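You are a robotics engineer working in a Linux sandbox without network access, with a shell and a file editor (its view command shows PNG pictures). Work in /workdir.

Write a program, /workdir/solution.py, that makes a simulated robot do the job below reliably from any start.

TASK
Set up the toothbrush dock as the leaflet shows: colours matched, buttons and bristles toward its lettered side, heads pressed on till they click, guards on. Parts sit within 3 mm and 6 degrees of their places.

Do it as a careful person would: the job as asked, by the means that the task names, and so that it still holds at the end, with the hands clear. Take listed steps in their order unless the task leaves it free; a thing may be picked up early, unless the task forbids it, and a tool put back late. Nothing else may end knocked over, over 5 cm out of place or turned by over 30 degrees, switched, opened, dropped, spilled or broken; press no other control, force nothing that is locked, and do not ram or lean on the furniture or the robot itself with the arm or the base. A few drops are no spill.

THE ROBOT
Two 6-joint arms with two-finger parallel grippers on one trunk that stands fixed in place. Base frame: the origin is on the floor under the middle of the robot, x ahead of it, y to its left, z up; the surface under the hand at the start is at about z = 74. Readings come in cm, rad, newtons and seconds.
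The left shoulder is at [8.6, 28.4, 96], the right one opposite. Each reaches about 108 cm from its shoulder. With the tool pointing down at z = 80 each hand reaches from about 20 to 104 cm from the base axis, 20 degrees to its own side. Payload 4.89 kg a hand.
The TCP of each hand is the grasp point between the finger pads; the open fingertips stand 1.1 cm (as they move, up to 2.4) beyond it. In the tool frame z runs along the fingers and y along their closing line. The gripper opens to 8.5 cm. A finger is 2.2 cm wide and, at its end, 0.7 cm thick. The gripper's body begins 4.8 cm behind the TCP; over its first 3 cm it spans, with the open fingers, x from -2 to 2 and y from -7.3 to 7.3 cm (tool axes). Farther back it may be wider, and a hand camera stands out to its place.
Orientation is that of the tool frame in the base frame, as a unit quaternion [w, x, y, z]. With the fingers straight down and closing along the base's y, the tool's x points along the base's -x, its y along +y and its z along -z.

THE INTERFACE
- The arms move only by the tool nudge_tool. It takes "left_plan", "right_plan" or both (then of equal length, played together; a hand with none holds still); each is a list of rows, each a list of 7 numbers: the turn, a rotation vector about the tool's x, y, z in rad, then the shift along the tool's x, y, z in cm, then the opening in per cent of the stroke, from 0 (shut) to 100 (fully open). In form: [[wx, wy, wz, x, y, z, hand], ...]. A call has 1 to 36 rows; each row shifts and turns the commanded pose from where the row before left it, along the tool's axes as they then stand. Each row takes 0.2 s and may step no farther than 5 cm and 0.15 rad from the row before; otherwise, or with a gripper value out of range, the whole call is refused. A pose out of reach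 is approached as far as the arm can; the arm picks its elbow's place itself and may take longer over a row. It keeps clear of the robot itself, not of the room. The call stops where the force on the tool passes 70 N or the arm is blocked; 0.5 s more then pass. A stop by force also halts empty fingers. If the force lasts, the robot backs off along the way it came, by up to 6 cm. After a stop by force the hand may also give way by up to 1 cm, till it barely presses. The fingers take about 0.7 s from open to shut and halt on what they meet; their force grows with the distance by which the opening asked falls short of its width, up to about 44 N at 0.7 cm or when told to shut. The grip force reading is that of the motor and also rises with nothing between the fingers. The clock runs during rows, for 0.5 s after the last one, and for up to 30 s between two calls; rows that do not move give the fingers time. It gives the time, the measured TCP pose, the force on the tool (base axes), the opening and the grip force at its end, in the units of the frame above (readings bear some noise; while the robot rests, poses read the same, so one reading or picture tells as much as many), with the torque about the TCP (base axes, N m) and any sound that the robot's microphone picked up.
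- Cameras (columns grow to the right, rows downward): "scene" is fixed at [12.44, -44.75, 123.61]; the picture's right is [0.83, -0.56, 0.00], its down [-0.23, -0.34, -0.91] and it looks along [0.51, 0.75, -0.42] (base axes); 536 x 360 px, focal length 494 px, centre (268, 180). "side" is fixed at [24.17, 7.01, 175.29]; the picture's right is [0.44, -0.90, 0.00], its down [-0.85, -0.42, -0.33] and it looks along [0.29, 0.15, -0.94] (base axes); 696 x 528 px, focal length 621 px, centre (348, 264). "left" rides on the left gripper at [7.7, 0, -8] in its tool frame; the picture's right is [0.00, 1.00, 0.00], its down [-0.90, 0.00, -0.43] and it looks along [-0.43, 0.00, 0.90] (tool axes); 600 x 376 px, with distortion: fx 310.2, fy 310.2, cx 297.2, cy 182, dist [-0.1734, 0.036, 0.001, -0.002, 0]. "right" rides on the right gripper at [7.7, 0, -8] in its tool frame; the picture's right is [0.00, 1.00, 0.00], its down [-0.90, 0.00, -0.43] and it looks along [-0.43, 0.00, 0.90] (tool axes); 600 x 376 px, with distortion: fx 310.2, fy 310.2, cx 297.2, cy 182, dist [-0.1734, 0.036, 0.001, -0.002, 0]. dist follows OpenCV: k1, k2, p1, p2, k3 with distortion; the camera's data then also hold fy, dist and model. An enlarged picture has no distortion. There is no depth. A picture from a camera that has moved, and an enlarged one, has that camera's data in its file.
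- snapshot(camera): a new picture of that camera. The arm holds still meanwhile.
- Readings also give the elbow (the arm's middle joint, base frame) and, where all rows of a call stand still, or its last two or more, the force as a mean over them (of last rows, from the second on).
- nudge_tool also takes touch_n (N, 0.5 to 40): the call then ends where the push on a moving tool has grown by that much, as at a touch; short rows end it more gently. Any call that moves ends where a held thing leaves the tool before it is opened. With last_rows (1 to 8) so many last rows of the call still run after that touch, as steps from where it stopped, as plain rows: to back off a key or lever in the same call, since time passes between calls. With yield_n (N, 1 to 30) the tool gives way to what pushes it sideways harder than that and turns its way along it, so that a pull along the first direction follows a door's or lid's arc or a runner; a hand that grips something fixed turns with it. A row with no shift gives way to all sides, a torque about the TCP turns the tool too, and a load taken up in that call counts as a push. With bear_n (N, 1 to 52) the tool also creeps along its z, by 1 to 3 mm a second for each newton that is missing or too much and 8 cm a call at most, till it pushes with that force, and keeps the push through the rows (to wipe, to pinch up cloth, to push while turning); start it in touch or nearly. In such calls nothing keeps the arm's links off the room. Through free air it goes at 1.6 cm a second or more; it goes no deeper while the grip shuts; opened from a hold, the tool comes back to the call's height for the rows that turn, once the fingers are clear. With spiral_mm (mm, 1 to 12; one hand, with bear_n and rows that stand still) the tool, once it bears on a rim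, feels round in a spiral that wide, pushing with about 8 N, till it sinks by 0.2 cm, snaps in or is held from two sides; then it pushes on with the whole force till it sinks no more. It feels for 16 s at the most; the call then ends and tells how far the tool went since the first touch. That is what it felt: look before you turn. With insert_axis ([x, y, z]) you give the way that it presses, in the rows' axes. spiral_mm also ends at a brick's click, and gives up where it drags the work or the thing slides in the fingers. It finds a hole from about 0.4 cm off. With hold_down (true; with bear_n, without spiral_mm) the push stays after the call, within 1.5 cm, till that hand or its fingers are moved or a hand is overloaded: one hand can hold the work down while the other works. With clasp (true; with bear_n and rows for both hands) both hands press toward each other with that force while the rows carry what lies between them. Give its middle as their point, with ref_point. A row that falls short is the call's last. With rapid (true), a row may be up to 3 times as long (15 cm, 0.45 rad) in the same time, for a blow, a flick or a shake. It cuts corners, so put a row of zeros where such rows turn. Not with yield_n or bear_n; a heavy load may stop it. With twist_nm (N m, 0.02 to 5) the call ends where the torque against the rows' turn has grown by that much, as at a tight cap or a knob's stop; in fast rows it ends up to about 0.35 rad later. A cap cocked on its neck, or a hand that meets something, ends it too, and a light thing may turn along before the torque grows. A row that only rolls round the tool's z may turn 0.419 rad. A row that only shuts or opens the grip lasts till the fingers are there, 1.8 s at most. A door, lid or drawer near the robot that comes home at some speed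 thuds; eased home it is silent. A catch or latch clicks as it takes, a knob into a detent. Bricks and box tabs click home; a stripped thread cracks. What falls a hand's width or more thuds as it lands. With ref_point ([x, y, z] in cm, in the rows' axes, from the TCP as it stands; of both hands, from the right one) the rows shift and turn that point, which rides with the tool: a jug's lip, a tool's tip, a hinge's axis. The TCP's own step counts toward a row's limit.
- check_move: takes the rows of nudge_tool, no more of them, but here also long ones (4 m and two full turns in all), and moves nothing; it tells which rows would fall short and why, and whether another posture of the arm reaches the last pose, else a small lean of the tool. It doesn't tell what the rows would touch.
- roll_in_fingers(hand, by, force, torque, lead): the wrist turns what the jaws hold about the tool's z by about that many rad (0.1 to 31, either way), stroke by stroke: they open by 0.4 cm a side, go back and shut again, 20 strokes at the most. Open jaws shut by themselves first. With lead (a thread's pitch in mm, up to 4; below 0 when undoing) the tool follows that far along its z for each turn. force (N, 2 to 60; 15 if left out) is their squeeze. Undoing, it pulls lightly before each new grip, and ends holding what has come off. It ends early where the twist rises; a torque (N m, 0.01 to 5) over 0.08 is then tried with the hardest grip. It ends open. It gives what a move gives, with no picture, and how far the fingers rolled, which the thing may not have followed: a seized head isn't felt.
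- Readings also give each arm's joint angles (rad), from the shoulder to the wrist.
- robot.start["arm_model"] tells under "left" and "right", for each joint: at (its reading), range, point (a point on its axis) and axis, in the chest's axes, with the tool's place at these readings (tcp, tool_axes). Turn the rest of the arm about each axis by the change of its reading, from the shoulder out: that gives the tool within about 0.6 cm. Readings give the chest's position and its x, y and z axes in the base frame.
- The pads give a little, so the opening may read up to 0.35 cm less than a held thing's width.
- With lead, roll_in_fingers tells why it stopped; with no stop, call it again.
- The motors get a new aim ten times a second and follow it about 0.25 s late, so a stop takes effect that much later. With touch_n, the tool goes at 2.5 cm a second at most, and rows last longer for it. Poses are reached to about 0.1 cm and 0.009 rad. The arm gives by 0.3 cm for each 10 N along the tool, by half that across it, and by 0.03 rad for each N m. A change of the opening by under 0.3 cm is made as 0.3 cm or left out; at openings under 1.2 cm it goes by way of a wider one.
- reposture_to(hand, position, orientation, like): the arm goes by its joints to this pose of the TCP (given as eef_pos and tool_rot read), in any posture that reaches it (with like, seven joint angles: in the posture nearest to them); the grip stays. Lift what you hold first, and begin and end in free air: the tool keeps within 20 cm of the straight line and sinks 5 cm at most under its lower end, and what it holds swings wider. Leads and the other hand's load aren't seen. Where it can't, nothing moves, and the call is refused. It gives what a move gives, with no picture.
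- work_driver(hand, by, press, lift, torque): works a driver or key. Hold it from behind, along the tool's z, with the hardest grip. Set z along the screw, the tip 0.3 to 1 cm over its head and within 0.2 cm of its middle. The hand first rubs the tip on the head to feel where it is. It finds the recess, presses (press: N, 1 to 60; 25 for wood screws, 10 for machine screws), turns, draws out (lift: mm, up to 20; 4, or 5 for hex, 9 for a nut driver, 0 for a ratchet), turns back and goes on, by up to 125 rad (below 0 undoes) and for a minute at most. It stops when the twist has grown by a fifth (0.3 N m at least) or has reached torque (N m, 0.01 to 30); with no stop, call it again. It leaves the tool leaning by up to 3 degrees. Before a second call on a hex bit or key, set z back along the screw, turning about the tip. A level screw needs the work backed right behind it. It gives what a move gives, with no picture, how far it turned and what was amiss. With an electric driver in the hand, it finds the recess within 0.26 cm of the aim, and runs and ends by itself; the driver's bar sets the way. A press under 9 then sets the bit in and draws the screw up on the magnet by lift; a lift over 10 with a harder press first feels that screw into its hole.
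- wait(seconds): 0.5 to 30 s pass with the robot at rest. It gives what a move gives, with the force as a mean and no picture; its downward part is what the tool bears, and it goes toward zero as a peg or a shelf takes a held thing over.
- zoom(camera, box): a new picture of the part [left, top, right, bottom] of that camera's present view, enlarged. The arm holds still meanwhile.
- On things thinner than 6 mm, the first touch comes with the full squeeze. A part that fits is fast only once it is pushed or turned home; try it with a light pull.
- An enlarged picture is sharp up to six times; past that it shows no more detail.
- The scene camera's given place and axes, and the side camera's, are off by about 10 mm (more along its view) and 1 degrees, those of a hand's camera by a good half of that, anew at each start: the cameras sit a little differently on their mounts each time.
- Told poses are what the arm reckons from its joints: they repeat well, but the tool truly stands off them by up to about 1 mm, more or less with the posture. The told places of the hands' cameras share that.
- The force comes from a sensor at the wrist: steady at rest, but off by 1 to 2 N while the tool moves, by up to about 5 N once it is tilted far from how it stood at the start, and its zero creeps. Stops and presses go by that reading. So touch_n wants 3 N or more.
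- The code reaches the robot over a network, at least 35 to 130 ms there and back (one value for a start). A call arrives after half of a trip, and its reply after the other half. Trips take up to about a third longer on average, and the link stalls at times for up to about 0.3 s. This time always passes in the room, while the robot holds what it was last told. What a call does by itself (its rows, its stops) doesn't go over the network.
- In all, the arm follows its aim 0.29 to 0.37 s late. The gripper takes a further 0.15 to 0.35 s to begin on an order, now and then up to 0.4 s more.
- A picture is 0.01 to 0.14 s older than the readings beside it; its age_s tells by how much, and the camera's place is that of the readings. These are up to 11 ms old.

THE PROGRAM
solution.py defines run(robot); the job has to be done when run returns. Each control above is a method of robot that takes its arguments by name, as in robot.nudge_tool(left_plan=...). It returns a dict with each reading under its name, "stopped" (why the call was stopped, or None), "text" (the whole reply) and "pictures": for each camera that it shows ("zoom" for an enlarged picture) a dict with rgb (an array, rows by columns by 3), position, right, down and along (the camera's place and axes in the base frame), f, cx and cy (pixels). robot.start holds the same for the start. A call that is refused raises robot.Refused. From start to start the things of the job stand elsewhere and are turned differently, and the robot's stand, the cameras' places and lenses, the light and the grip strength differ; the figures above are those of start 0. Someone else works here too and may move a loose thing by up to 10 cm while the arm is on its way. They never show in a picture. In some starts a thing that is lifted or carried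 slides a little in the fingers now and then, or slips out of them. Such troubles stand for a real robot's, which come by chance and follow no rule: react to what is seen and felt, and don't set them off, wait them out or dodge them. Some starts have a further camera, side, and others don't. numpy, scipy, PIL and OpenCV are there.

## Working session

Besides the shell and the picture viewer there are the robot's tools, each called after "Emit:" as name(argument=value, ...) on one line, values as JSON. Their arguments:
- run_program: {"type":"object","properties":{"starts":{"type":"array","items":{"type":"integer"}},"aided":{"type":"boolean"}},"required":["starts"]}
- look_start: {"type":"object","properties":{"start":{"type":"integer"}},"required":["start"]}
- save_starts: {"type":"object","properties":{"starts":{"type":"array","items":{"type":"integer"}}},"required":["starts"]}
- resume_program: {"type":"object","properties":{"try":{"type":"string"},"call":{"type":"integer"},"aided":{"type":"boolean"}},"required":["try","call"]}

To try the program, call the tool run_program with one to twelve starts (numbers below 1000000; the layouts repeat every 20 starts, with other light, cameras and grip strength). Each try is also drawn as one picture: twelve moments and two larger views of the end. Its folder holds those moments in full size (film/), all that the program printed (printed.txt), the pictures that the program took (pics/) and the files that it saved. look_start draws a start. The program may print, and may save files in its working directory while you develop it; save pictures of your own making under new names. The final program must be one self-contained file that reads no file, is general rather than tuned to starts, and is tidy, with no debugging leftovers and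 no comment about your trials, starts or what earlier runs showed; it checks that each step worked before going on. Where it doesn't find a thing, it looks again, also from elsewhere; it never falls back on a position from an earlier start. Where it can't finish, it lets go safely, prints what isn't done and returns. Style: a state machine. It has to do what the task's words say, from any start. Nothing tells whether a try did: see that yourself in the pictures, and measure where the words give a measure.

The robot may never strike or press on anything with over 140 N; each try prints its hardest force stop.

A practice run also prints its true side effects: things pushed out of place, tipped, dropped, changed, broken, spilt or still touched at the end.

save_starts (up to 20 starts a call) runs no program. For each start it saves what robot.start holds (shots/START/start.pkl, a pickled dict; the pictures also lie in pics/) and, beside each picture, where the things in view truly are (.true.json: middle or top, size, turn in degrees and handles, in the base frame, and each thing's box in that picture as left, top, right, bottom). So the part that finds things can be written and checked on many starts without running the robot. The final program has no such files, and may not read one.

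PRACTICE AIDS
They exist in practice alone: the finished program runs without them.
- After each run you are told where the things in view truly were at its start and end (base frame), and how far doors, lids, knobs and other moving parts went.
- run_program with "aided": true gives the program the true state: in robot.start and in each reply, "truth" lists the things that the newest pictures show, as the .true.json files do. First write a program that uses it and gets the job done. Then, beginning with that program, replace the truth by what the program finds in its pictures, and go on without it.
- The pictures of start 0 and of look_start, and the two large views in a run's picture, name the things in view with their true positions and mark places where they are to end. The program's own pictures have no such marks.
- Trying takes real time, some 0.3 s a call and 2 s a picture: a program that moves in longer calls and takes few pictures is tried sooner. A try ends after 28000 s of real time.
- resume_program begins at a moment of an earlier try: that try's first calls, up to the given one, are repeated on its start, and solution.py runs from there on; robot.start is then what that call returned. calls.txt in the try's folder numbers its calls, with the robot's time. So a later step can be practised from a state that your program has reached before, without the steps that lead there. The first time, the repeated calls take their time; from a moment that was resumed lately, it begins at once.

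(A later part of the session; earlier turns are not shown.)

```bash
cd /workdir; ls; ls runs | tail -20; ls runs/025_start101 runs/025_start101/film; cat runs/025_start101/printed.txt | head -60; md5sum solution.py; wc -l src/*
```

```text
__pycache__
build.sh
dev
m.png
m1.png
m_guard.png
m_handle.png
m_head.png
m_ring.png
mont.py
pics
runs
shots
solution.py
src
src_v1
src_v2
src_v3
src_v4
start0
summ.py
023_start29
023_start30
023_start31
023_start32
024_start26
024_start29
024_start31
024_start32
024_start33
024_start34
024_start35
024_start57
025_start100
025_start101
025_start102
025_start103
025_start104
025_start105
025_start106
025_start107
runs/025_start101:
calls.txt
film
film.png
pics
printed.txt
solution.py

runs/025_start101/film:
00_0s.png
01_90s.png
02_205s.png
03_417s.png
04_820s.png
05_1128s.png
06_1766s.png
07_2425s.png
08_3158s.png
09_3704s.png
10_4359s.png
11_4945s.png
carry: stopped in row 32 (left hand): the held thing left the tool; the commanded pose is now the measured one
take_stock: no head is found
take_stock: the arm fell short
take_stock: no head is found
take_stock: no head is found
take_stock: the arm fell short
take_stock: no head is found
take_stock: no head is found
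take_stock: the arm fell short
take_stock: no head is found
take_stock: no head is found
take_stock: no head is found
take_stock: no head is found
take_stock: no head is found
take_stock: the arm fell short
take_stock: no head is found
take_stock: no head is found
take_stock: the arm fell short
Not done: the guard at the blue socket is not in its place.
Not done: the guard at the green socket is not in its place.
Not done: the guard at the orange socket is not in its place.
Not done: the guard at the purple socket is not in its place.
Not done: the head at the green socket is not in its place.
b390910cc3b6437129703a1613dd6b45  solution.py
   76 src/a_geometry.py
  145 src/b_shapes.py
  209 src/d_arm.py
  404 src/e_vision.py
  156 src/f_survey.py
  129 src/g_plan.py
  210 src/h_bench.py
  451 src/i_job.py
 1780 total
```

```bash
cd /workdir; cat build.sh
```

```text
#!/bin/bash
# build.sh [extra dev files] -> solution.py
cd /workdir; cat src/[a-z]_*.py "$@" > solution.py; cp solution.py dev/sol.py; python3 -m py_compile solution.py
```

View /workdir/runs/025_start101/film.png

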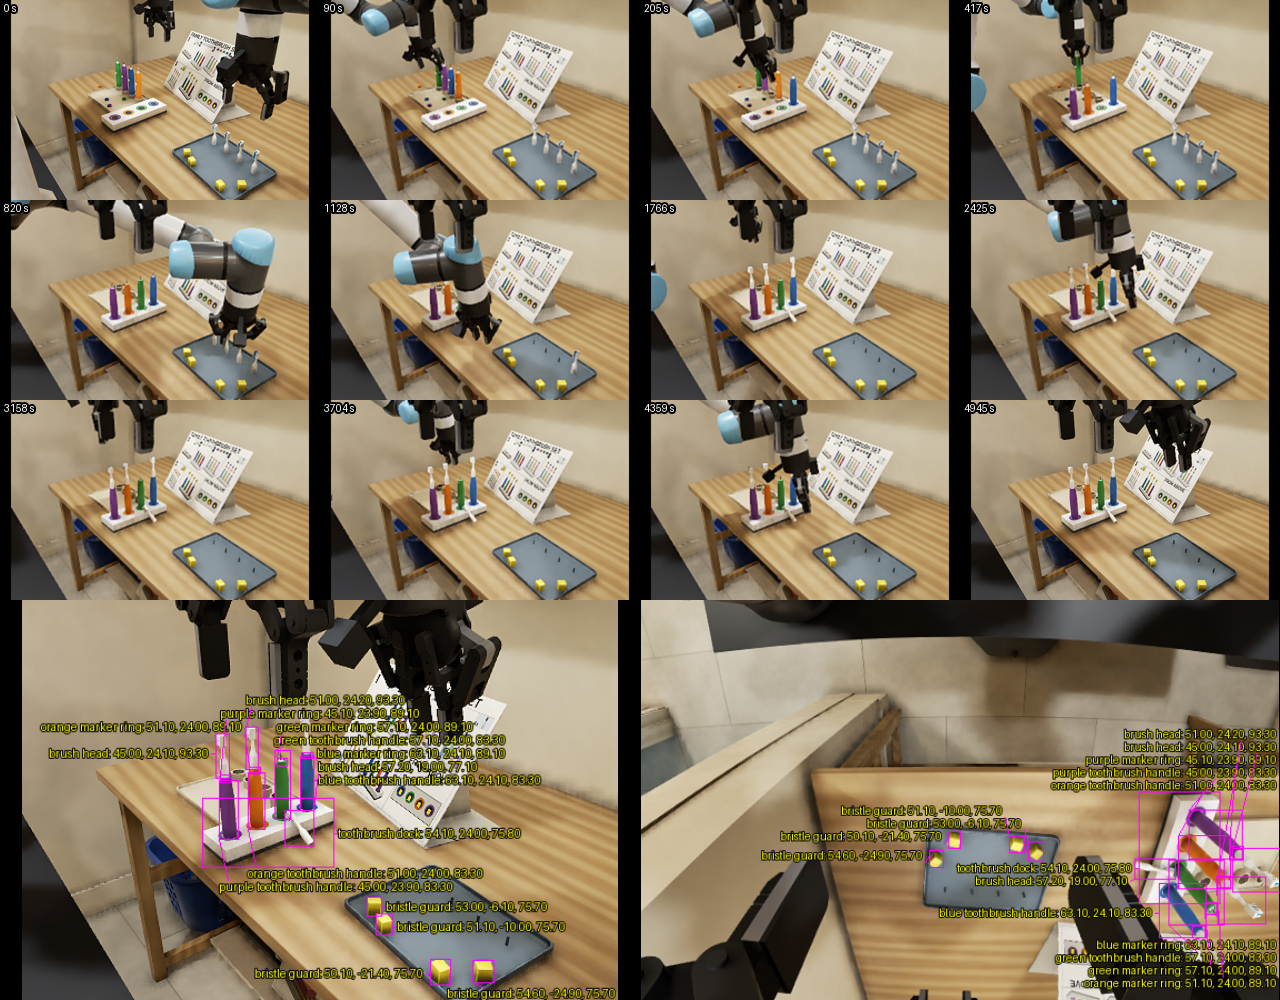

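```bash
cd /workdir; cat src/a_geometry.py src/b_shapes.py src/d_arm.py
```

```text
"""Sets up the toothbrush dock as its leaflet shows.

The left arm does the work and finds everything with its own hand camera: handles first, then rings,
heads and guards. The states of the job run

    start > survey > calibrate > take_stock > ... > review > finish
    for each part:   take_stock > choose > approach > pick > carry > insert > release or press
    to grasp anew:   carry > put_down > take_stock
    after a trouble: recover > survey > find_dock > check or carry
    after too many:  give_up > let_down > finish

Lengths are in cm and angles in degrees; a pose is a 4x4 matrix in the base frame. A part's own frame
has its origin in the middle of its underside, z up its axis and x toward its button or bristles.
"""
from collections import Counter, defaultdict, namedtuple
from dataclasses import dataclass
from functools import cached_property, lru_cache
from itertools import islice, product

import cv2
import numpy as np
from numpy.linalg import inv, norm
from scipy.optimize import least_squares
from scipy.spatial import ConvexHull
from scipy.spatial.transform import Rotation

# ------------------------------------------------------------------------------------ geometry

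UP = np.array([0.0, 0.0, 1.0])


def frame(position=(0, 0, 0), rotation=np.eye(3)):
    pose = np.eye(4)
    pose[:3, :3], pose[:3, 3] = rotation, position
    return pose


def shift(x=0.0, y=0.0, z=0.0):
    return frame((x, y, z))


def twist(step):
    """The pose for a shift (first three numbers) and a rotation vector in rad (last three)."""
    return frame(step[:3], cv2.Rodrigues(np.array(step[3:], float))[0])


def untwist(pose):
    return np.r_[pose[:3, 3], Rotation.from_matrix(pose[:3, :3]).as_rotvec()]


def turn(axis, degrees):
    step = np.zeros(6)
    step[3 + "xyz".index(axis)] = np.radians(degrees)
    return twist(step)


def placed(pose, points):
    return np.asarray(points, float) @ pose[:3, :3].T + pose[:3, 3]


def heading(pose):
    return np.degrees(np.arctan2(pose[1, 0], pose[0, 0]))


def wrapped(degrees):
    return (degrees + 180) % 360 - 180


def unit(vectors):
    return vectors / np.maximum(norm(vectors, axis=-1, keepdims=True), 1e-9)


def ramp(value, zero, one):
    return np.clip((value - zero) / (one - zero), 0, 1)


# -------------------------------------------------------------------------------------- shapes

COLOURS = ("blue", "green", "orange", "purple")  # left to right, seen from the lettered side
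STEPS = ("handle", "ring", "head", "guard")      # the leaflet's order
COLOURED = ("handle", "ring")
STANDS = {"handle": "holder", "head": "peg"}     # what these parts stand on in their trays
TABLE, TRAY = 74.0, 0.6
DOCK_HEIGHT, SOCKET_DEPTH, SOCKET_MARK = 3.6, 2.4, 2.145
# The dock's frame lies in the middle of its top, with x toward the lettered side.
DOCK_SIZE = ((-4.5, 4.5), (-12.5, 12.5), (-DOCK_HEIGHT, 0))
SOCKETS = {colour: np.array([0.0, 6.0 * n - 9.0, 0.0]) for n, colour in enumerate(COLOURS)}
# Where each part belongs, from the floor of its socket.
SEATS = {"handle": shift(), "ring": shift(z=13.5), "head": shift(z=14.3),
         "guard": shift(x=0.38, z=19.8)}


class Piece:
    """A convex piece of a thing. A flat one is only a marking: it hides nothing."""

    def __init__(self, points, colour=None, flat=False):
        self.points, self.colour = np.asarray(points, float), colour
        self.planes = None if flat else np.unique(ConvexHull(points).equations.round(4), axis=0)


def lathe(*profile, count=32):
    """Points of a body of revolution from (radius, height) pairs."""
    angles = np.linspace(0, 2 * np.pi, count, endpoint=False)
    return np.array([(r * np.cos(a), r * np.sin(a), z) for r, z in profile for a in angles])


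def block(x, y, z, rounding=0.0):
    """Points of a box from its extents along the three axes."""
    if not rounding:
        return np.array(list(product(x, y, z)), float)
    core = block(*[(low + rounding, high - rounding) for low, high in (x, y, z)])
    ball = unit(np.array([d for d in product((-1.0, 0.0, 1.0), repeat=3) if any(d)]))
    points = (core[:, None] + rounding * ball).reshape(-1, 3)
    return points[ConvexHull(points).vertices]


def forward(points, y, z):
    """Lays a body of revolution along x, with its axis at y and z."""
    return placed(shift(0, y, z) @ turn("y", 90), points)


@lru_cache(None)
def shape(kind, colour=None):
    """The pieces of a thing, in its own frame."""
    if kind == "dock":
        mark = lathe((SOCKET_MARK, 0), count=48)
        return [Piece(mark + SOCKETS[c], "pale " + c, flat=True) for c in COLOURS]
    if kind == "dock body":
        return [Piece(block(*DOCK_SIZE))]
    if kind in STANDS.values():
        radius = 1.8 if kind == "holder" else 0.2
        return [Piece(lathe((radius, 0), (radius, 2.0), count=16))]
    if kind == "handle":
        button = forward(lathe((0.5, 1.39)), 0, 8.8)
        rim = np.c_[np.sqrt(1.31 ** 2 - button[:, 1] ** 2), button[:, 1:]]
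        return [Piece(lathe((1.3, 0), (1.31, 10.5), (1.05, 13.48)), colour),
                Piece(lathe((0.5, 13.48), (0.5, 14.17), (0.42, 14.27)), "white"),
                Piece(lathe((0.21, 14.22), (0.21, 16.11), (0.15, 16.26), count=16)),
                Piece(np.vstack([button, rim]), "white")]
    if kind == "ring":
        return [Piece(lathe((0.92, 0), (0.97, 0.05), (0.97, 0.74), (0.92, 0.79)), colour),
                Piece(lathe((0.63, 0.79)), flat=True), Piece(lathe((0.63, 0)), flat=True)]
    if kind == "ringed handle":
        return shape("handle", colour) + [Piece(placed(SEATS["ring"], piece.points), piece.colour, piece.planes is None)
                                          for piece in shape("ring", colour)]
    if kind == "head":
        tuft = lathe((0.12, 0.15), (0.12, 1.13), count=12)
        tufts = [Piece(np.vstack([forward(tuft, y, z) for z in (5.64, 7.34)]), c)
                 for y, c in ((-0.37, "white"), (0, "blue"), (0.37, "white"))]
        return [Piece(lathe((0.735, 0), (0.735, 2.33), (0.37, 3.55)), "white"),
                Piece(lathe((0.37, 3.0), (0.29, 5.8), count=16), "white"),
                Piece(block((-0.37, 0.24), (-0.62, 0.62), (5.44, 7.57), 0.25), "white")] + tufts
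    shell = block((-1.03, 1.03), (-0.88, 0.88), (-0.26, 2.35), 0.26)
    return [Piece(np.maximum(shell, (-9, -9, 0)), "yellow"),
            Piece(block((-0.83, 0.83), (-0.68, 0.68), (0, 0)), flat=True)]


def column(radius, low, high, x=0.0):
    """Balls (x, y, z, radius) that fill an upright cylinder."""
    heights = np.linspace(low, high, int((high - low) / max(radius, 0.5)) + 2)
    return [(x, 0, z, radius) for z in heights]


BALLS = {"handle": np.array(column(1.4, 1.0, 12.6) + column(0.55, 13.8, 15.9)),
         "ring": np.array([(0, 0, 0.4, 1.05)]),
         "head": np.array(column(0.8, 0.6, 5.0) + column(0.9, 6.0, 7.1, 0.4)),
         "guard": np.array([(0, 0, 1.15, 1.45)]),
         "holder": np.array([(0, 0, 0.4, 1.8)] + [(*point, 0.55) for point in lathe((1.3, 1.6), count=12)]),
         "peg": np.array(column(0.3, 0.3, 2.0)),
         "dock": np.array([(x, y, -1.5, 2.0) for x in (-3, 0, 3) for y in range(-11, 12, 2)])}


def balls_of(kind, pose):
    return np.c_[placed(pose, BALLS[kind][:, :3]), BALLS[kind][:, 3]]


@dataclass(eq=False)
class Part:
    kind: str
    colour: str
    pose: np.ndarray

    @property
    def shape(self):
        return shape(self.kind, self.colour)

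    @property
    def points(self):
        return placed(self.pose, np.vstack([piece.points for piece in self.shape]))

    @property
    def middle(self):
        return (self.points.min(0) + self.points.max(0)) / 2

    @property
    def floor(self):
        return self.points[:, 2].min()

    @property
    def upright(self):
        return self.pose[2, 2] > 0.97

    @property
    def lying(self):
        return abs(self.pose[2, 2]) < 0.7

    def round_at(self, height):
        return self.kind in COLOURED or self.kind == "head" and height < 5

    def section(self, height):
        """The points of the pieces that lie about a height on the part's axis."""
        return placed(self.pose, np.vstack([piece.points for piece in self.shape if
                                            piece.points[:, 2].min() - 0.3 < height < piece.points[:, 2].max() + 0.3]))

    def at(self, pose):
        return Part(self.kind, self.colour, pose)

    def __str__(self):
        return f"{self.colour} {self.kind}" if self.colour else self.kind


# ----------------------------------------------------------------------------------------- arm

SHOULDER = np.array([6.0, 42.0, 96.0])
UPPER_ARM, FOREARM, WRIST_ASIDE, WRIST_BACK, HAND = 42.5, 39.2, 13.4, 10.0, 24.2
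STROKE = 8.5
DOWN = np.diag([1.0, -1.0, -1.0, 1.0])  # fingers down, camera toward +x
# What is in the arm's way: balls (x, y, z, radius), the floor's height, the y of the wall on the right,
# and the x beyond which the links have to stay low, under the wall cabinet.
Space = namedtuple("Space", "balls floor wall cabinet")
UNDER_CABINET = 128.0


class Trouble(Exception):
    """A step did not work out."""


def fingertip(gap):
    """How far the fingertips stand beyond the TCP."""
    return np.interp(gap, (0, 1.2, 2.6, 4.2, 6.4, 8.5), (2.37, 2.41, 2.37, 2.21, 1.78, 1.08))


def hand_boxes(gap):
    """Boxes (x, y and z extents in the tool frame) round the half of the hand at positive y."""
    side, tip = gap / 2, fingertip(gap)
    return np.array([[(-1.1, 1.1), (side, side + 0.75), (tip - 3.8, tip)],
                     [(-1.1, 1.1), (side, side + 1.4), (tip - 3.8, tip - 0.6)],
                     [(-1.5, 1.5), (side, side + 2.3), (tip - 4.5, tip - 3.0)],
                     [(-2.0, 2.0), (side, side + 3.3), (tip - 6.2, tip - 4.1)],
                     [(-2.0, 2.0), (0, side / 2 + 5.3), (-6.5, tip - 6.2)],
                     [(-2.0, 2.0), (0, 7.3), (-9.8, -5.6)],
                     [(-4.0, 4.0), (0, 4.4), (-HAND, -6.3)],
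                     [(3.0, 10.5), (0, 2.8), (-12.0, -6.0)]])


def wrist_axes(tcp, along):
    """The wrist's centre, the normal of the arm's plane and the axis of the wrist's middle joint."""
    wrist = tcp - HAND * along
    x, y = (wrist - SHOULDER)[:, :2].T
    swing = np.arctan2(y, x) + np.arcsin(np.minimum(WRIST_ASIDE / np.hypot(x, y), 1))
    left = np.c_[-np.sin(swing), np.cos(swing), 0 * swing]
    return wrist, left, unit(np.cross(along, left))


def posture(poses, cabinet=np.inf):
    """For tool poses: whether the arm reaches them, the wrist's roll and points along the links."""
    across, along, tcp = poses[:, :3, 0], poses[:, :3, 2], poses[:, :3, 3]
    wrist, left, out = wrist_axes(tcp, along)
    roll = np.arctan2((across * np.cross(out, along)).sum(1), -(across * out).sum(1))
    knuckle = wrist - WRIST_BACK * out
    forearm_end = knuckle + WRIST_ASIDE * left
    span, toward = norm(forearm_end - SHOULDER, axis=1), unit(forearm_end - SHOULDER)
    ahead = np.minimum((span ** 2 + UPPER_ARM ** 2 - FOREARM ** 2) / (2 * span), UPPER_ARM)[:, None]
    elbow = SHOULDER + ahead * toward + np.sqrt(UPPER_ARM ** 2 - ahead ** 2) * np.cross(toward, left)
    bones = ((forearm_end, elbow, 8), (knuckle, forearm_end, 3), (wrist, knuckle, 3))
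    links = np.stack([a + (b - a) * n / count for a, b, count in bones for n in range(count)], 1)
    reached = ((span < UPPER_ARM + FOREARM - 1.0) & (span > 22) & (abs(roll) < 2.9)
               & (abs((along * left).sum(1)) < 0.8)
               & ((forearm_end - SHOULDER) * np.cross(left, UP) > 0)[:, 0]
               & (links[..., ::2] < (cabinet, UNDER_CABINET)).any(2).all(1))
    return reached, roll, links


def between(start, end, step=2.0, step_turn=0.1):
    """Poses along the straight way to the end; the wrist rolls the way that its range allows."""
    roll = posture(np.array([start, end]))[1]
    lean = np.arccos(np.clip(start[:3, 2] @ end[:3, 2], -1, 1))
    way = norm(end[:3, 3] - start[:3, 3])
    count = int(max(way / step, (abs(roll[1] - roll[0]) + 1.5 * lean + way / 40) / step_turn)) + 1
    share = np.arange(1, count + 1)[:, None] / count
    tcp = start[:3, 3] + share * (end[:3, 3] - start[:3, 3])
    along = unit(start[:3, 2] + share * (end[:3, 2] - start[:3, 2]))
    out, roll = wrist_axes(tcp, along)[2], roll[0] + share * (roll[1] - roll[0])
    across = np.sin(roll) * np.cross(out, along) - np.cos(roll) * out
    poses = np.tile(np.eye(4), (count, 1, 1))
    poses[:, :3] = np.stack([across, np.cross(along, across), along, tcp], 2)
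    return poses


def clearance(poses, gap, space, load=None):
    """How far hand, arm and load (balls in the tool frame) stay from the balls, for each pose.

    It is far below zero where a pose is out of reach or the hand meets the floor or the wall.
    """
    poses, (balls, floor, wall, cabinet) = np.asarray(poses).reshape(-1, 4, 4), space
    reached, _, links = posture(poses, cabinet)
    boxes = hand_boxes(gap)
    corners = np.array([block(x, (-y[1], y[1]), z) for x, y, z in boxes])
    rightmost, lowest = (np.einsum("nj,bcj->nbc", poses[:, axis, :3], corners).min(2) + poses[:, axis, 3:]
                         for axis in (1, 2))
    spare = np.r_[0.08, 0.08, np.full(len(boxes) - 2, 1.55)]
    reached &= ((lowest - spare > floor) & (rightmost > wall + 1)).all(1) & (links[..., 2].min(1) > floor + 8)
    room = np.full(len(poses), -9.0)
    for n in np.flatnonzero(reached):
        local = (balls[:, :3] - poses[n, :3, 3]) @ poses[n, :3, :3]
        folded = np.c_[local[:, 0], abs(local[:, 1]), local[:, 2]][:, None]
        outside = np.maximum(np.maximum(boxes[..., 0] - folded, folded - boxes[..., 1]), 0)
        gaps = [norm(outside, axis=2), norm(balls[:, None, :3] - links[n], axis=2) - 5.2]
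        if load is not None:
            gaps.append(norm(local[:, None] - load[:, :3], axis=2) - load[:, 3])
        room[n] = (np.hstack(gaps).min(1) - balls[:, 3]).min()
    return room


def raised(pose, height, cabinet):
    """The pose lifted to a height, and drawn toward the shoulder if it is then out of reach."""
    pose = shift(z=max(height - pose[2, 3], 0)) @ pose
    inward = frame(np.r_[unit((SHOULDER - pose[:3, 3])[:2]), 0])
    for _ in range(15):
        if posture(pose[None], cabinet)[0][0]:
            break
        pose = inward @ pose
    return pose


def tool_pose(reply, side="left"):
    w, x, y, z = reply[side + "_tool_rot"]
    return frame(reply[side + "_eef_pos"], Rotation.from_quat([x, y, z, w]).as_matrix())


class Arm:
    """Moves the left arm, and keeps track of the pose that it was last told to take."""

    def __init__(self, robot):
        self.robot, self.reply = robot, robot.start
        self.aim, self.opening, self.sounds = self.pose, 100.0, []

    @property
    def pose(self):
        return tool_pose(self.reply)

    @property
    def gap(self):
        return self.reply["left_finger_gap"]

    @property
    def push(self):
        """The upward force on the tool."""
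        return self.reply["left_force"][2]

    def park_other(self):
        """Draws the right hand back from the table."""
        start = tool_pose(self.reply, "right")
        way = start[:3, :3].T @ (np.array([24.0, -21.0, 118.0]) - start[:3, 3])
        count = int(norm(way) / 3) + 1
        self.reply = self.robot.nudge_tool(right_plan=[[0, 0, 0, *(way / count).tolist(), 100]] * count)

    def play(self, poses, **options):
        """Runs through the poses. Gives the reason if the robot stopped on the way."""
        rows = []
        for pose in poses:
            step = untwist(inv(self.aim) @ pose).tolist()
            rows.append(step[3:] + step[:3] + [self.opening])
            self.aim = pose
        for first in range(0, len(rows), 36):
            self.reply = self.robot.nudge_tool(left_plan=rows[first:first + 36], **options)
            self.sounds.append(self.reply.get("heard") or "")
            if self.reply["stopped"]:
                self.aim = self.pose
                return self.reply["stopped"]
        return None

    def move(self, *goals, step=3.0, **options):
        """Goes straight from goal to goal, with a short rest at each."""
        poses = [self.aim]
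        for goal in goals:
            poses += [*between(poses[-1], goal, step, 0.12), goal, goal]
        stopped = self.play(poses[1:-1], **options)
        if stopped:
            raise Trouble(stopped)
        miss, give = untwist(inv(self.aim) @ self.pose), 1 + norm(self.reply["left_force"]) / 15
        if norm(miss[:3]) > 0.7 * give or norm(miss[3:]) > 0.05 * give:
            self.aim = self.pose
            raise Trouble("the arm fell short")

    def withdraw(self, height, cabinet):
        """Rises to a height; if the arm can't do so straight, it returns to the posture it began in."""
        self.aim = self.pose
        try:
            self.move(raised(self.aim, height, cabinet), step=2)
        except Trouble:
            start = self.robot.start
            self.reply = self.robot.reposture_to(hand="left", position=start["left_eef_pos"],
                                                 orientation=start["left_tool_rot"], like=start["left_joint angles"])
            self.aim = self.pose

    def lower(self, depth, step=0.2, touch=4.0):
        """Goes straight down till it touches. Gives whether it did."""
        stopped = self.play(between(self.aim, shift(z=-depth) @ self.aim, step), touch_n=touch)
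        if stopped and "left the tool" in stopped:
            raise Trouble(stopped)
        return bool(stopped)

    def press(self, force):
        """Pushes down, little by little, till something clicks or the force is reached; then eases off."""
        rest, self.sounds = self.push, []
        for _ in range(24):
            self.move(shift(z=-0.2) @ self.aim)
            clicked = any("snap" in sound or "click" in sound for sound in self.sounds)
            if self.push - rest > (18 if clicked else force):
                break
        self.move(shift(z=self.pose[2, 3] - self.aim[2, 3]) @ self.aim, step=0.3)
        return clicked

    def grip(self, gap):
        self.opening = float(np.clip(100 * gap / STROKE, 0, 100))
        self.play([self.aim])
        self.play([self.aim] * 2)
```

```bash
cd /workdir; cat src/e_vision.py
```

```text
# -------------------------------------------------------------------------------------- vision

# Hue from, to, and the saturation at which a colour begins to count and counts fully.
TINTS = {"blue": (190, 240, 0.3, 0.48), "green": (90, 170, 0.15, 0.35), "orange": (5, 32, 0.45, 0.65),
         "purple": (258, 320, 0.15, 0.35), "yellow": (48, 70, 0.3, 0.5), "wood": (22, 46, 0.22, 0.32),
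         "pale blue": (190, 240, 0.08, 0.2), "pale green": (90, 170, 0.06, 0.15),
         "pale orange": (5, 42, 0.1, 0.25), "pale purple": (258, 320, 0.06, 0.15)}

# The play of a fit: how far a thing may shift (cm) and turn (rad) from where it is expected.
LEVEL = np.array([1, 1, 1, 1e-4, 1e-4, 0.3])
LOOSE = np.array([1, 1, 1, 0.2, 0.2, 0.2])
SLIDING = np.array([1, 1, 0.002, 1e-4, 1e-4, 0.3])
HELD_FAST = np.array([0.04, 0.05, 0.05, 0.004, 0.006, 1e-4])
HELD_SLID = np.array([0.04, 0.05, 0.5, 0.02, 0.1, 1e-4])
HELD_ASKEW = np.array([0.3, 0.1, 0.3, 0.05, 0.2, 1e-4])

Outline = namedtuple("Outline", "points normals colours")


class Match(namedtuple("Match", "part evidence edges colours")):
    """A part as fitted to views, and how well they bear it out."""

    @property
    def good(self):
        return self.edges > 0.42

    @property
    def sure(self):
        """Small parts, and a head that lies, are easily taken for a rim or the like."""
        if self.part.kind == "head":
            return self.edges > (0.53 if self.part.lying else 0.42) and self.colours > 0.62
        return self.edges > (0.42 if self.part.kind == "handle" else 0.56)


def sample(image, pixels):
    pixels = pixels.astype(np.float32)
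    return cv2.remap(image, pixels[..., 0], pixels[..., 1], cv2.INTER_LINEAR,
                     borderMode=cv2.BORDER_REPLICATE)


def camera_pose(picture):
    axes = np.column_stack([picture[key] for key in ("right", "down", "along")])
    return frame(picture["position"], Rotation.from_matrix(axes).as_matrix())


class Eye:
    """The left hand's camera, with what is known of its mount and its colour cast."""

    def __init__(self, robot, arm):
        self.robot, self.arm = robot, arm
        self.lens = robot.start["pictures"]["left"]
        self.mount = inv(arm.pose) @ camera_pose(self.lens)
        self.error, self.gains, self.pictures = np.eye(4), np.full(3, 1 / 255, np.float32), 1

    def picture(self, points=None, held=None):
        """A view enlarged round the points, or of all that the camera sees."""
        size = np.array(self.lens["rgb"].shape[1::-1])
        low, high = np.zeros(2), size
        if points is not None:
            local = placed(inv(self.arm.pose @ self.mount @ self.error), points)
            flat = np.clip(local[:, :2] / np.maximum(local[:, 2:], 1), -1.2, 1.2)
            square, (k1, k2) = (flat ** 2).sum(1, keepdims=True), self.lens["dist"][:2]
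            pixels = flat * (1 + k1 * square + k2 * square ** 2) * self.lens["f"]
            pixels += (self.lens["cx"], self.lens["cy"])
            half = size / 2 * np.clip((np.ptp(pixels, axis=0) / size).max(), 1 / 6, 1)
            middle = np.clip((pixels.min(0) + pixels.max(0)) / 2, half, size - half)
            low, high = middle - half, middle + half
        box = [int(round(value)) for value in (*low, *high)]
        view = View(self.robot.zoom(camera="left", box=box)["pictures"]["zoom"], self.arm.gap, held, self)
        self.pictures += 1
        self.mount = self.mount @ twist(untwist(inv(self.arm.pose @ self.mount) @ view.told) / self.pictures)
        return view

    def balance(self, views):
        """Takes the brightest pale things in the views as white."""
        pixels = np.vstack([cv2.medianBlur(view.raw, 5)[::3, ::3].reshape(-1, 3) for view in views])
        pixels = pixels[pixels.max(1) < 250]
        pale = pixels.min(1)
        self.gains = (1 / np.median(pixels[pale >= np.percentile(pale, 98)], 0)).astype(np.float32)

    def calibrate(self, dock, views):
        """Finds how the camera sits on its mount from views of the dock. Gives the misfit that is left."""
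        marks = np.array([piece.points.mean(0) for piece in dock.shape])
        for reach, heights in ((1.8, (-0.8, 0, 0.8)), (0.8, (-0.4, 0, 0.4)), *[(0.3, (0,))] * 3):
            matches = [locate([dock], [view], reach, heights, LEVEL) for view in views]
            seen = [(view, view.project(placed(match.part.pose, marks)))
                    for view, match in zip(views, matches) if match.edges > 0.72]
            if len(seen) < 4:
                return np.inf
            error, pose = self.error, dock.pose

            def misfit(step):
                self.error = error @ twist(step[:6])
                dock.pose = pose @ twist([*step[6:9], 0, 0, step[9]])
                return np.ravel([(view.project(placed(dock.pose, marks)) - pixels) / view.scale(pose[:3, 3])
                                 for view, pixels in seen])

            left = misfit(least_squares(misfit, np.zeros(10), loss="soft_l1", f_scale=0.02).x)
        return np.sqrt((left ** 2).mean())


class View:
    """An undistorted picture with the place that it was taken from."""

    def __init__(self, picture, gap, held, eye):
        self.raw, self.f, self.centre = picture["rgb"], picture["f"], np.array([picture["cx"], picture["cy"]])
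        self.told, self.gap, self.held, self.eye = camera_pose(picture), gap, held, eye

    @property
    def camera(self):
        return self.told @ self.eye.error

    @property
    def tool(self):
        return self.told @ inv(self.eye.mount)

    @cached_property
    def rgb(self):
        return cv2.GaussianBlur(self.raw * self.eye.gains, (0, 0), 0.7 + self.f / 2500)

    @cached_property
    def hsv(self):
        return cv2.split(cv2.cvtColor(self.rgb, cv2.COLOR_RGB2HSV))

    def project(self, points):
        camera = self.camera
        local = (points - camera[:3, 3]) @ camera[:3, :3]
        return local[..., :2] / np.maximum(local[..., 2:], 0.5) * self.f + self.centre

    def slopes(self, points):
        """Pixels that the points move for each cm along x, y and z."""
        return (self.project(points[:, None] + 0.01 * np.eye(3)) - self.project(points)[:, None]) / 0.01

    def scale(self, points):
        """Pixels to the cm at the points."""
        camera = self.camera
        return self.f / np.maximum((points - camera[:3, 3]) @ camera[:3, 2], 1)

    def contains(self, pixels):
        return ((pixels > 3) & (pixels < np.array(self.raw.shape[1::-1]) - 4)).all(-1)

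    @lru_cache(24)
    def tint(self, colour):
        """How well each pixel fits a colour, from 0 to 1."""
        hue, saturation, value = self.hsv
        if colour == "white":
            return ramp(saturation, 0.35, 0.15) * ramp(value, 0.15, 0.3)
        low, high, weak, strong = TINTS[colour]
        return (ramp(hue, low - 4, low) * ramp(hue, high + 4, high) * ramp(saturation, weak, strong)
                * ramp(value, 0.05, 0.12))

    @lru_cache(20)
    def grain(self, blur):
        """The direction of the edges at a blur, as cosine and sine of twice their angle."""
        dy, dx = np.gradient(cv2.GaussianBlur(self.rgb, (0, 0), blur * 0.7) * blur, axis=(0, 1))
        terms = np.dstack([(dx * dx - dy * dy).sum(2), (2 * dx * dy).sum(2), (dx * dx + dy * dy).sum(2)])
        terms = cv2.GaussianBlur(terms, (0, 0), blur * 0.7)
        return terms[..., :2] / (terms[..., 2:] + 0.025 ** 2)

    def clutter(self, point):
        """How much each pixel lies on a sharp edge, for things as far off as the point."""
        blur = max(0.06 * self.scale(point), 0.7)
        fine, coarse = (cv2.GaussianBlur(self.rgb, (0, 0), size * blur) for size in (1, 2.5))
        sharp = norm(fine - coarse, axis=2) / (norm(coarse, axis=2) + 0.2)
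        return ramp(cv2.dilate(sharp, disc(2 * blur)), 0.015, 0.04)

    def hand(self):
        """The fingers and what they hold, as (pose, piece) pairs."""
        tool = self.tool
        pieces = [(tool @ turn("z", side), piece) for side in (0, 180) for piece in finger(round(self.gap, 1))]
        return pieces + ([(tool @ self.held.pose, piece) for piece in self.held.shape] if self.held else [])


@lru_cache(None)
def finger(gap):
    return [Piece(block(*box)) for box in hand_boxes(gap)[:4]]


def hidden(points, eye, pose, piece, margin):
    """Which of the points the piece, grown by the margin, hides from the eye."""
    normals = piece.planes[:, :3] @ pose[:3, :3].T
    height = (points - pose[:3, 3]) @ normals.T + piece.planes[:, 3] - margin
    climb = (eye - points) @ normals.T
    crossing = -height / np.where(abs(climb) < 1e-9, 1e-9, climb)
    enters = np.where(climb <= -1e-9, crossing, 0).max(1)
    return np.maximum(enters, 0) < np.where(climb > -1e-9, crossing, 1).min(1)


def outline(part, view, spacing, others=(), above=-np.inf):
    """Points along the edges of a part that show in the view, with their outward normals there."""
    points, normals, colours = [], [], []
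    for piece in part.shape:
        corners = placed(part.pose, piece.points)
        pixels = view.project(corners)
        first = cv2.convexHull(pixels.astype(np.float32), returnPoints=False)[:, 0]
        second = np.roll(first, -1)
        sides = pixels[second] - pixels[first]
        ends = np.r_[0, np.cumsum(norm(sides, axis=1))]
        count = int(np.clip(ends[-1] / view.scale(corners.mean(0)) / spacing, 8, 12 / spacing))
        at = np.interp((np.arange(count) + 0.5) / count * ends[-1], ends, np.arange(len(ends)))
        side, share = at.astype(int), (at % 1)[:, None]
        points.append(corners[first[side]] * (1 - share) + corners[second[side]] * share)
        normals.append(unit(sides[side][:, ::-1] * (1, -1)))
        colours += [piece.colour or ""] * count
    points, normals, eye = np.vstack(points), np.vstack(normals), view.camera[:3, 3]
    shown = view.contains(view.project(points)) & (points[:, 2] > above)
    solids = [(part.pose, piece, -0.015) for piece in part.shape]
    solids += [(pose, piece, 0.06) for pose, piece in view.hand()]
    solids += [(other.pose, piece, 0.06) for other in others for piece in other.shape]
    for pose, piece, margin in solids:
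        if piece.planes is not None and shown.any():
            shown[shown] = ~hidden(points[shown], eye, pose, piece, margin)
    return Outline(points[shown], normals[shown], np.array(colours)[shown])


def agreement(view, line, blur, shifts=np.zeros((1, 3))):
    """How well the view bears out an outline, for each of the shifts: evidence, edges and colour."""
    if len(line.points) < 8:
        return np.zeros((3, len(shifts)))
    scale = np.median(view.scale(line.points))
    pixels = view.project(line.points)[:, None] + shifts @ view.slopes(line.points)
    x, y = line.normals.T
    grain = view.grain(round(max(float(blur * scale), 0.8), 1))
    edges = (sample(grain, pixels) * np.c_[x * x - y * y, 2 * x * y][:, None]).sum(2)
    inside = pixels - line.normals[:, None] * max(0.1 * scale, 2)
    colours = np.vstack([sample(view.tint(colour), inside[line.colours == colour])
                         for colour in set(line.colours.tolist()) - {""}] or [0 * edges])
    return np.array([(edges - 0.3).sum(0) + 0.5 * (colours - 0.5).sum(0), edges.mean(0), colours.mean(0)])


def edge_offsets(view, line, reach):
    """Pixels from each point of an outline to the edge near it, and how clear that edge is."""
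    steps = np.arange(-np.ceil(reach) - 1, np.ceil(reach) + 1.1, 0.5)
    profile = sample(view.rgb, view.project(line.points)[:, None] + steps[:, None] * line.normals[:, None])
    strength = norm(profile[:, 2:] - profile[:, :-2], axis=2)
    steps, middle = steps[2:-2], strength[:, 1:-1]
    peaks = (middle >= strength[:, :-2]) & (middle > strength[:, 2:])
    best = (middle * peaks * np.exp(-(steps / reach) ** 2)).argmax(1)
    rows = np.arange(len(best))
    before, top, after = (strength[rows, best + n] for n in range(3))
    nudge = 0.25 * (after - before) / np.maximum(2 * top - before - after, 1e-6)
    return steps[best] + np.clip(nudge, -0.25, 0.25), peaks[rows, best] * ramp(top, 0.008, 0.03)


def refine(part, views, play, basis=None, **sight):
    """Draws a part onto the edges in the views.

    The play is along the axes of the basis, which by default stands level in the middle of the part.
    """
    basis = frame(part.middle) if basis is None else basis
    start, total = part.pose, np.zeros(6)
    for reach in (0.2, 0.15, 0.1, 0.07, 0.05, 0.04):
        rows, offsets, weights = [np.zeros((0, 6))], [], []
        for view in views:
            line = outline(part, view, 0.1, **sight)
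            if len(line.points):
                scale = view.scale(line.points)
                offset, weight = edge_offsets(view, line, max(reach * np.median(scale), 2))
                slope = (view.slopes(line.points) * line.normals[:, None]).sum(2) / scale[:, None]
                moment = np.cross(line.points - basis[:3, 3], slope)
                rows.append(np.c_[slope @ basis[:3, :3], moment @ basis[:3, :3]])
                offsets += list(offset / scale)
                weights += list(weight)
        rows, offsets, step = np.vstack(rows), np.array(offsets), np.zeros(6)
        for _ in range(4):
            weight = np.array(weights) / (1 + ((offsets - rows @ step) / (reach / 3)) ** 2) ** 2
            weighed = rows.T * weight * 30 / max(len(rows), 30) / 0.015 ** 2
            stiffness = 1 / np.square(play)
            step = np.linalg.solve(weighed @ rows + np.diag(stiffness), weighed @ offsets - stiffness * total)
        total += step
        part = part.at(basis @ twist(total) @ inv(basis) @ start)
    scores = np.array([agreement(view, outline(part, view, 0.1, **sight), 0.03)[:, 0] for view in views])
    evidences, edges, colours = scores.T
    return Match(part, evidences.sum(), (edges.mean() + edges.min()) / 2, colours.mean())


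def locate(guesses, views, reach, heights, play, basis=None, **sight):
    """The best match for any of the guesses, moved by up to the reach and to any of the heights."""
    step = max(reach / 10, 0.08)
    across = np.arange(-round(reach / step), round(reach / step) + 1) * step
    shifts = np.array(list(product(across, across, heights))) @ (np.eye(3) if basis is None else basis[:3, :3].T)
    found = []
    for guess in guesses:
        score = sum(agreement(view, outline(guess, view, 0.2, **sight), 0.7 * step, shifts)[0] for view in views)
        found.append((score.max(), guess.at(frame(shifts[score.argmax()]) @ guess.pose)))
    found.sort(key=lambda entry: -entry[0])
    return max((refine(part, views, play, basis, **sight) for _, part in found[:4]), key=evidence)


def evidence(match):
    return match.evidence


def spun(part):
    return [part.at(part.pose @ turn("z", angle)) for angle in range(0, 360, 15)]


def rest_poses(guess):
    """The ways in which a part may rest about the guess, as (guesses, play, how unlikely it is)."""
    def resting(attitude, turns):
        parts = [guess.at(turn("z", angle) @ attitude) for angle in turns]
        return [part.at(frame([*(guess.middle - part.middle)[:2], guess.floor - part.floor]) @ part.pose)
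                for part in parts]

    if guess.kind == "ring":
        return [(resting(np.eye(4), [0]), LOOSE * (1, 1, 1, 0.15, 0.15, 1e-3), 0),
                (resting(turn("y", 90), range(0, 180, 15)), LOOSE, 5)]
    if guess.kind == "guard":
        return [(resting(attitude, range(0, span, 15)), LEVEL, doubt) for attitude, span, doubt in
                ((np.eye(4), 180, 0), (turn("x", 180), 180, 17), (turn("x", 90), 360, 0), (turn("y", 90), 360, 0))]
    if guess.upright:
        leaning = [part for tilt in (5, 10) for angle in range(0, 360, 45)
                   for part in resting(turn("y", tilt) @ turn("z", -angle), [angle])]
        return [(spun(guess.at(frame(guess.pose[:3, 3]))), LEVEL, 0), (leaning, LOOSE, 12)]
    bearing = np.degrees(np.arctan2(guess.pose[1, 2], guess.pose[0, 2]))
    attitudes = [turn("y", slope) @ turn("z", roll) for slope in range(80, 101, 5)
                 for roll in range(0, 360, 90 if guess.kind == "head" else 360)]
    return [([part for attitude in attitudes for part in resting(attitude, bearing + end + np.r_[-10:11:5])], LOOSE, 0)
            for end in (0, 180)]


def hollowness(guard, views):
    """How much the end that is taken for a guard's mouth looks open (above zero) or closed."""
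    edge = np.array([(x, y, 0) for x, y in product(np.linspace(-1, 1, 7), repeat=2) if max(abs(x), abs(y)) == 1])
    total = 0
    for view in views:
        if unit(guard.pose[:3, 3] - view.camera[:3, 3]) @ guard.pose[:3, 2] > 0.3:
            inside, rim = (sample(view.hsv[2], view.project(placed(guard.pose, edge * size))[None]) + 1e-3
                           for size in ((0.6, 0.45, 0), (0.93, 0.78, 0)))
            total += abs(np.log(inside / rim)).mean() - 0.34
    return total


def recognise(guess, views, reach, heights, others):
    """The best match for a part that rests about the guess, in whatever way."""
    sight = dict(others=others, above=guess.floor + 2.5 if guess.kind == "handle" and guess.upright else -np.inf)
    lengthwise = 0.3
    if guess.kind in STANDS and guess.lying:  # it may be propped on something
        reach, heights, lengthwise = 2.4, (-0.3, 0.3, 1.0, 1.8, 3.3), 4
    matches = []
    for guesses, play, doubt in rest_poses(guess):
        match = locate(guesses, views, reach, heights, play, **sight)
        if guess.kind in STANDS:
            basis = frame(match.part.middle, match.part.pose[:3, :3])
            slides = np.arange(-lengthwise, lengthwise + 0.01, 0.1)
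            match = max(match, locate(spun(match.part), views, 0.16, slides, play, basis, **sight), key=evidence)
        matches.append((match.evidence - doubt * len(views), match))
    best = max(matches, key=lambda entry: entry[0])[1]
    if guess.kind == "guard" and best.part.lying:
        other_way = refine(guess.at(best.part.pose @ shift(z=2.35) @ turn("x", 180)), views, LEVEL, **sight)
        return max(best, other_way, key=lambda match: hollowness(match.part, views))
    return best


def colour_seen(part, views, others):
    """Which of the four colours a handle or ring shows most of."""
    def share(colour):
        painted = Part(part.kind, "pale " + colour, part.pose)
        return sum(agreement(view, outline(painted, view, 0.2, others), 0.03)[2, 0] for view in views)

    return max(COLOURS, key=share)


def squared(held, height):
    """A part in the tool frame as the fingers leave it that close at a height: midway and flat to the pads."""
    place = placed(held.pose, height * UP)
    if held.round_at(height) and abs(held.pose[1, 2]) < 0.7:
        closing = unit(held.pose[1, :3] * (1, 1, 0))
    else:
        closing = np.eye(3)[abs(held.pose[1, :3]).argmax()] * np.sign(max(held.pose[1, :3], key=abs))
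    swing = twist([0, 0, 0, *np.cross(held.pose[:3, :3] @ closing, (0, 1, 0))])
    held = held.at(frame(place) @ swing @ frame(-place) @ held.pose)
    sides = held.section(height)[:, 1]
    return held.at(shift(y=-(sides.min() + sides.max()) / 2) @ held.pose)


def in_fingers(held, height, views, trusted=False):
    """The best match for a part that was held thus in the tool frame, and whether it has moved since.

    The views have to give the same place for the camera. A trusted pose is only touched up.
    """
    tool = views[0].tool
    part = held.at(tool @ held.pose)
    axis = part.pose[:3, 2]
    across = unit(np.cross(tool[:3, 1], axis))
    basis = frame(placed(part.pose, height * UP), np.c_[across, np.cross(axis, across), axis])

    def tipped(pitches, rocks):
        return [part.at(basis @ turn("y", pitch) @ turn("x", rock) @ inv(basis) @ part.pose)
                for pitch in pitches for rock in rocks]

    best = fast = refine(part, views, HELD_FAST, basis)
    if not trusted:
        slides = np.arange(-4.5 if held.kind == "handle" else -1.8, 0.9, 0.06)
        slid = locate(tipped(range(-6, 7), (0,)), views, 0, slides, HELD_SLID, basis)
        if slid.edges > fast.edges + 0.06 and slid.evidence > fast.evidence + 6 * len(views):
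            best = slid
    if best.edges < 0.55 and len(views) > 1:
        askew = locate(tipped(range(-32, 33, 4), (-3, 0, 3)), views, 0.8, np.arange(-1.2, 1.3, 0.15), HELD_ASKEW, basis)
        if askew.edges > best.edges + 0.12:
            best = askew
    return best, best is not fast
```

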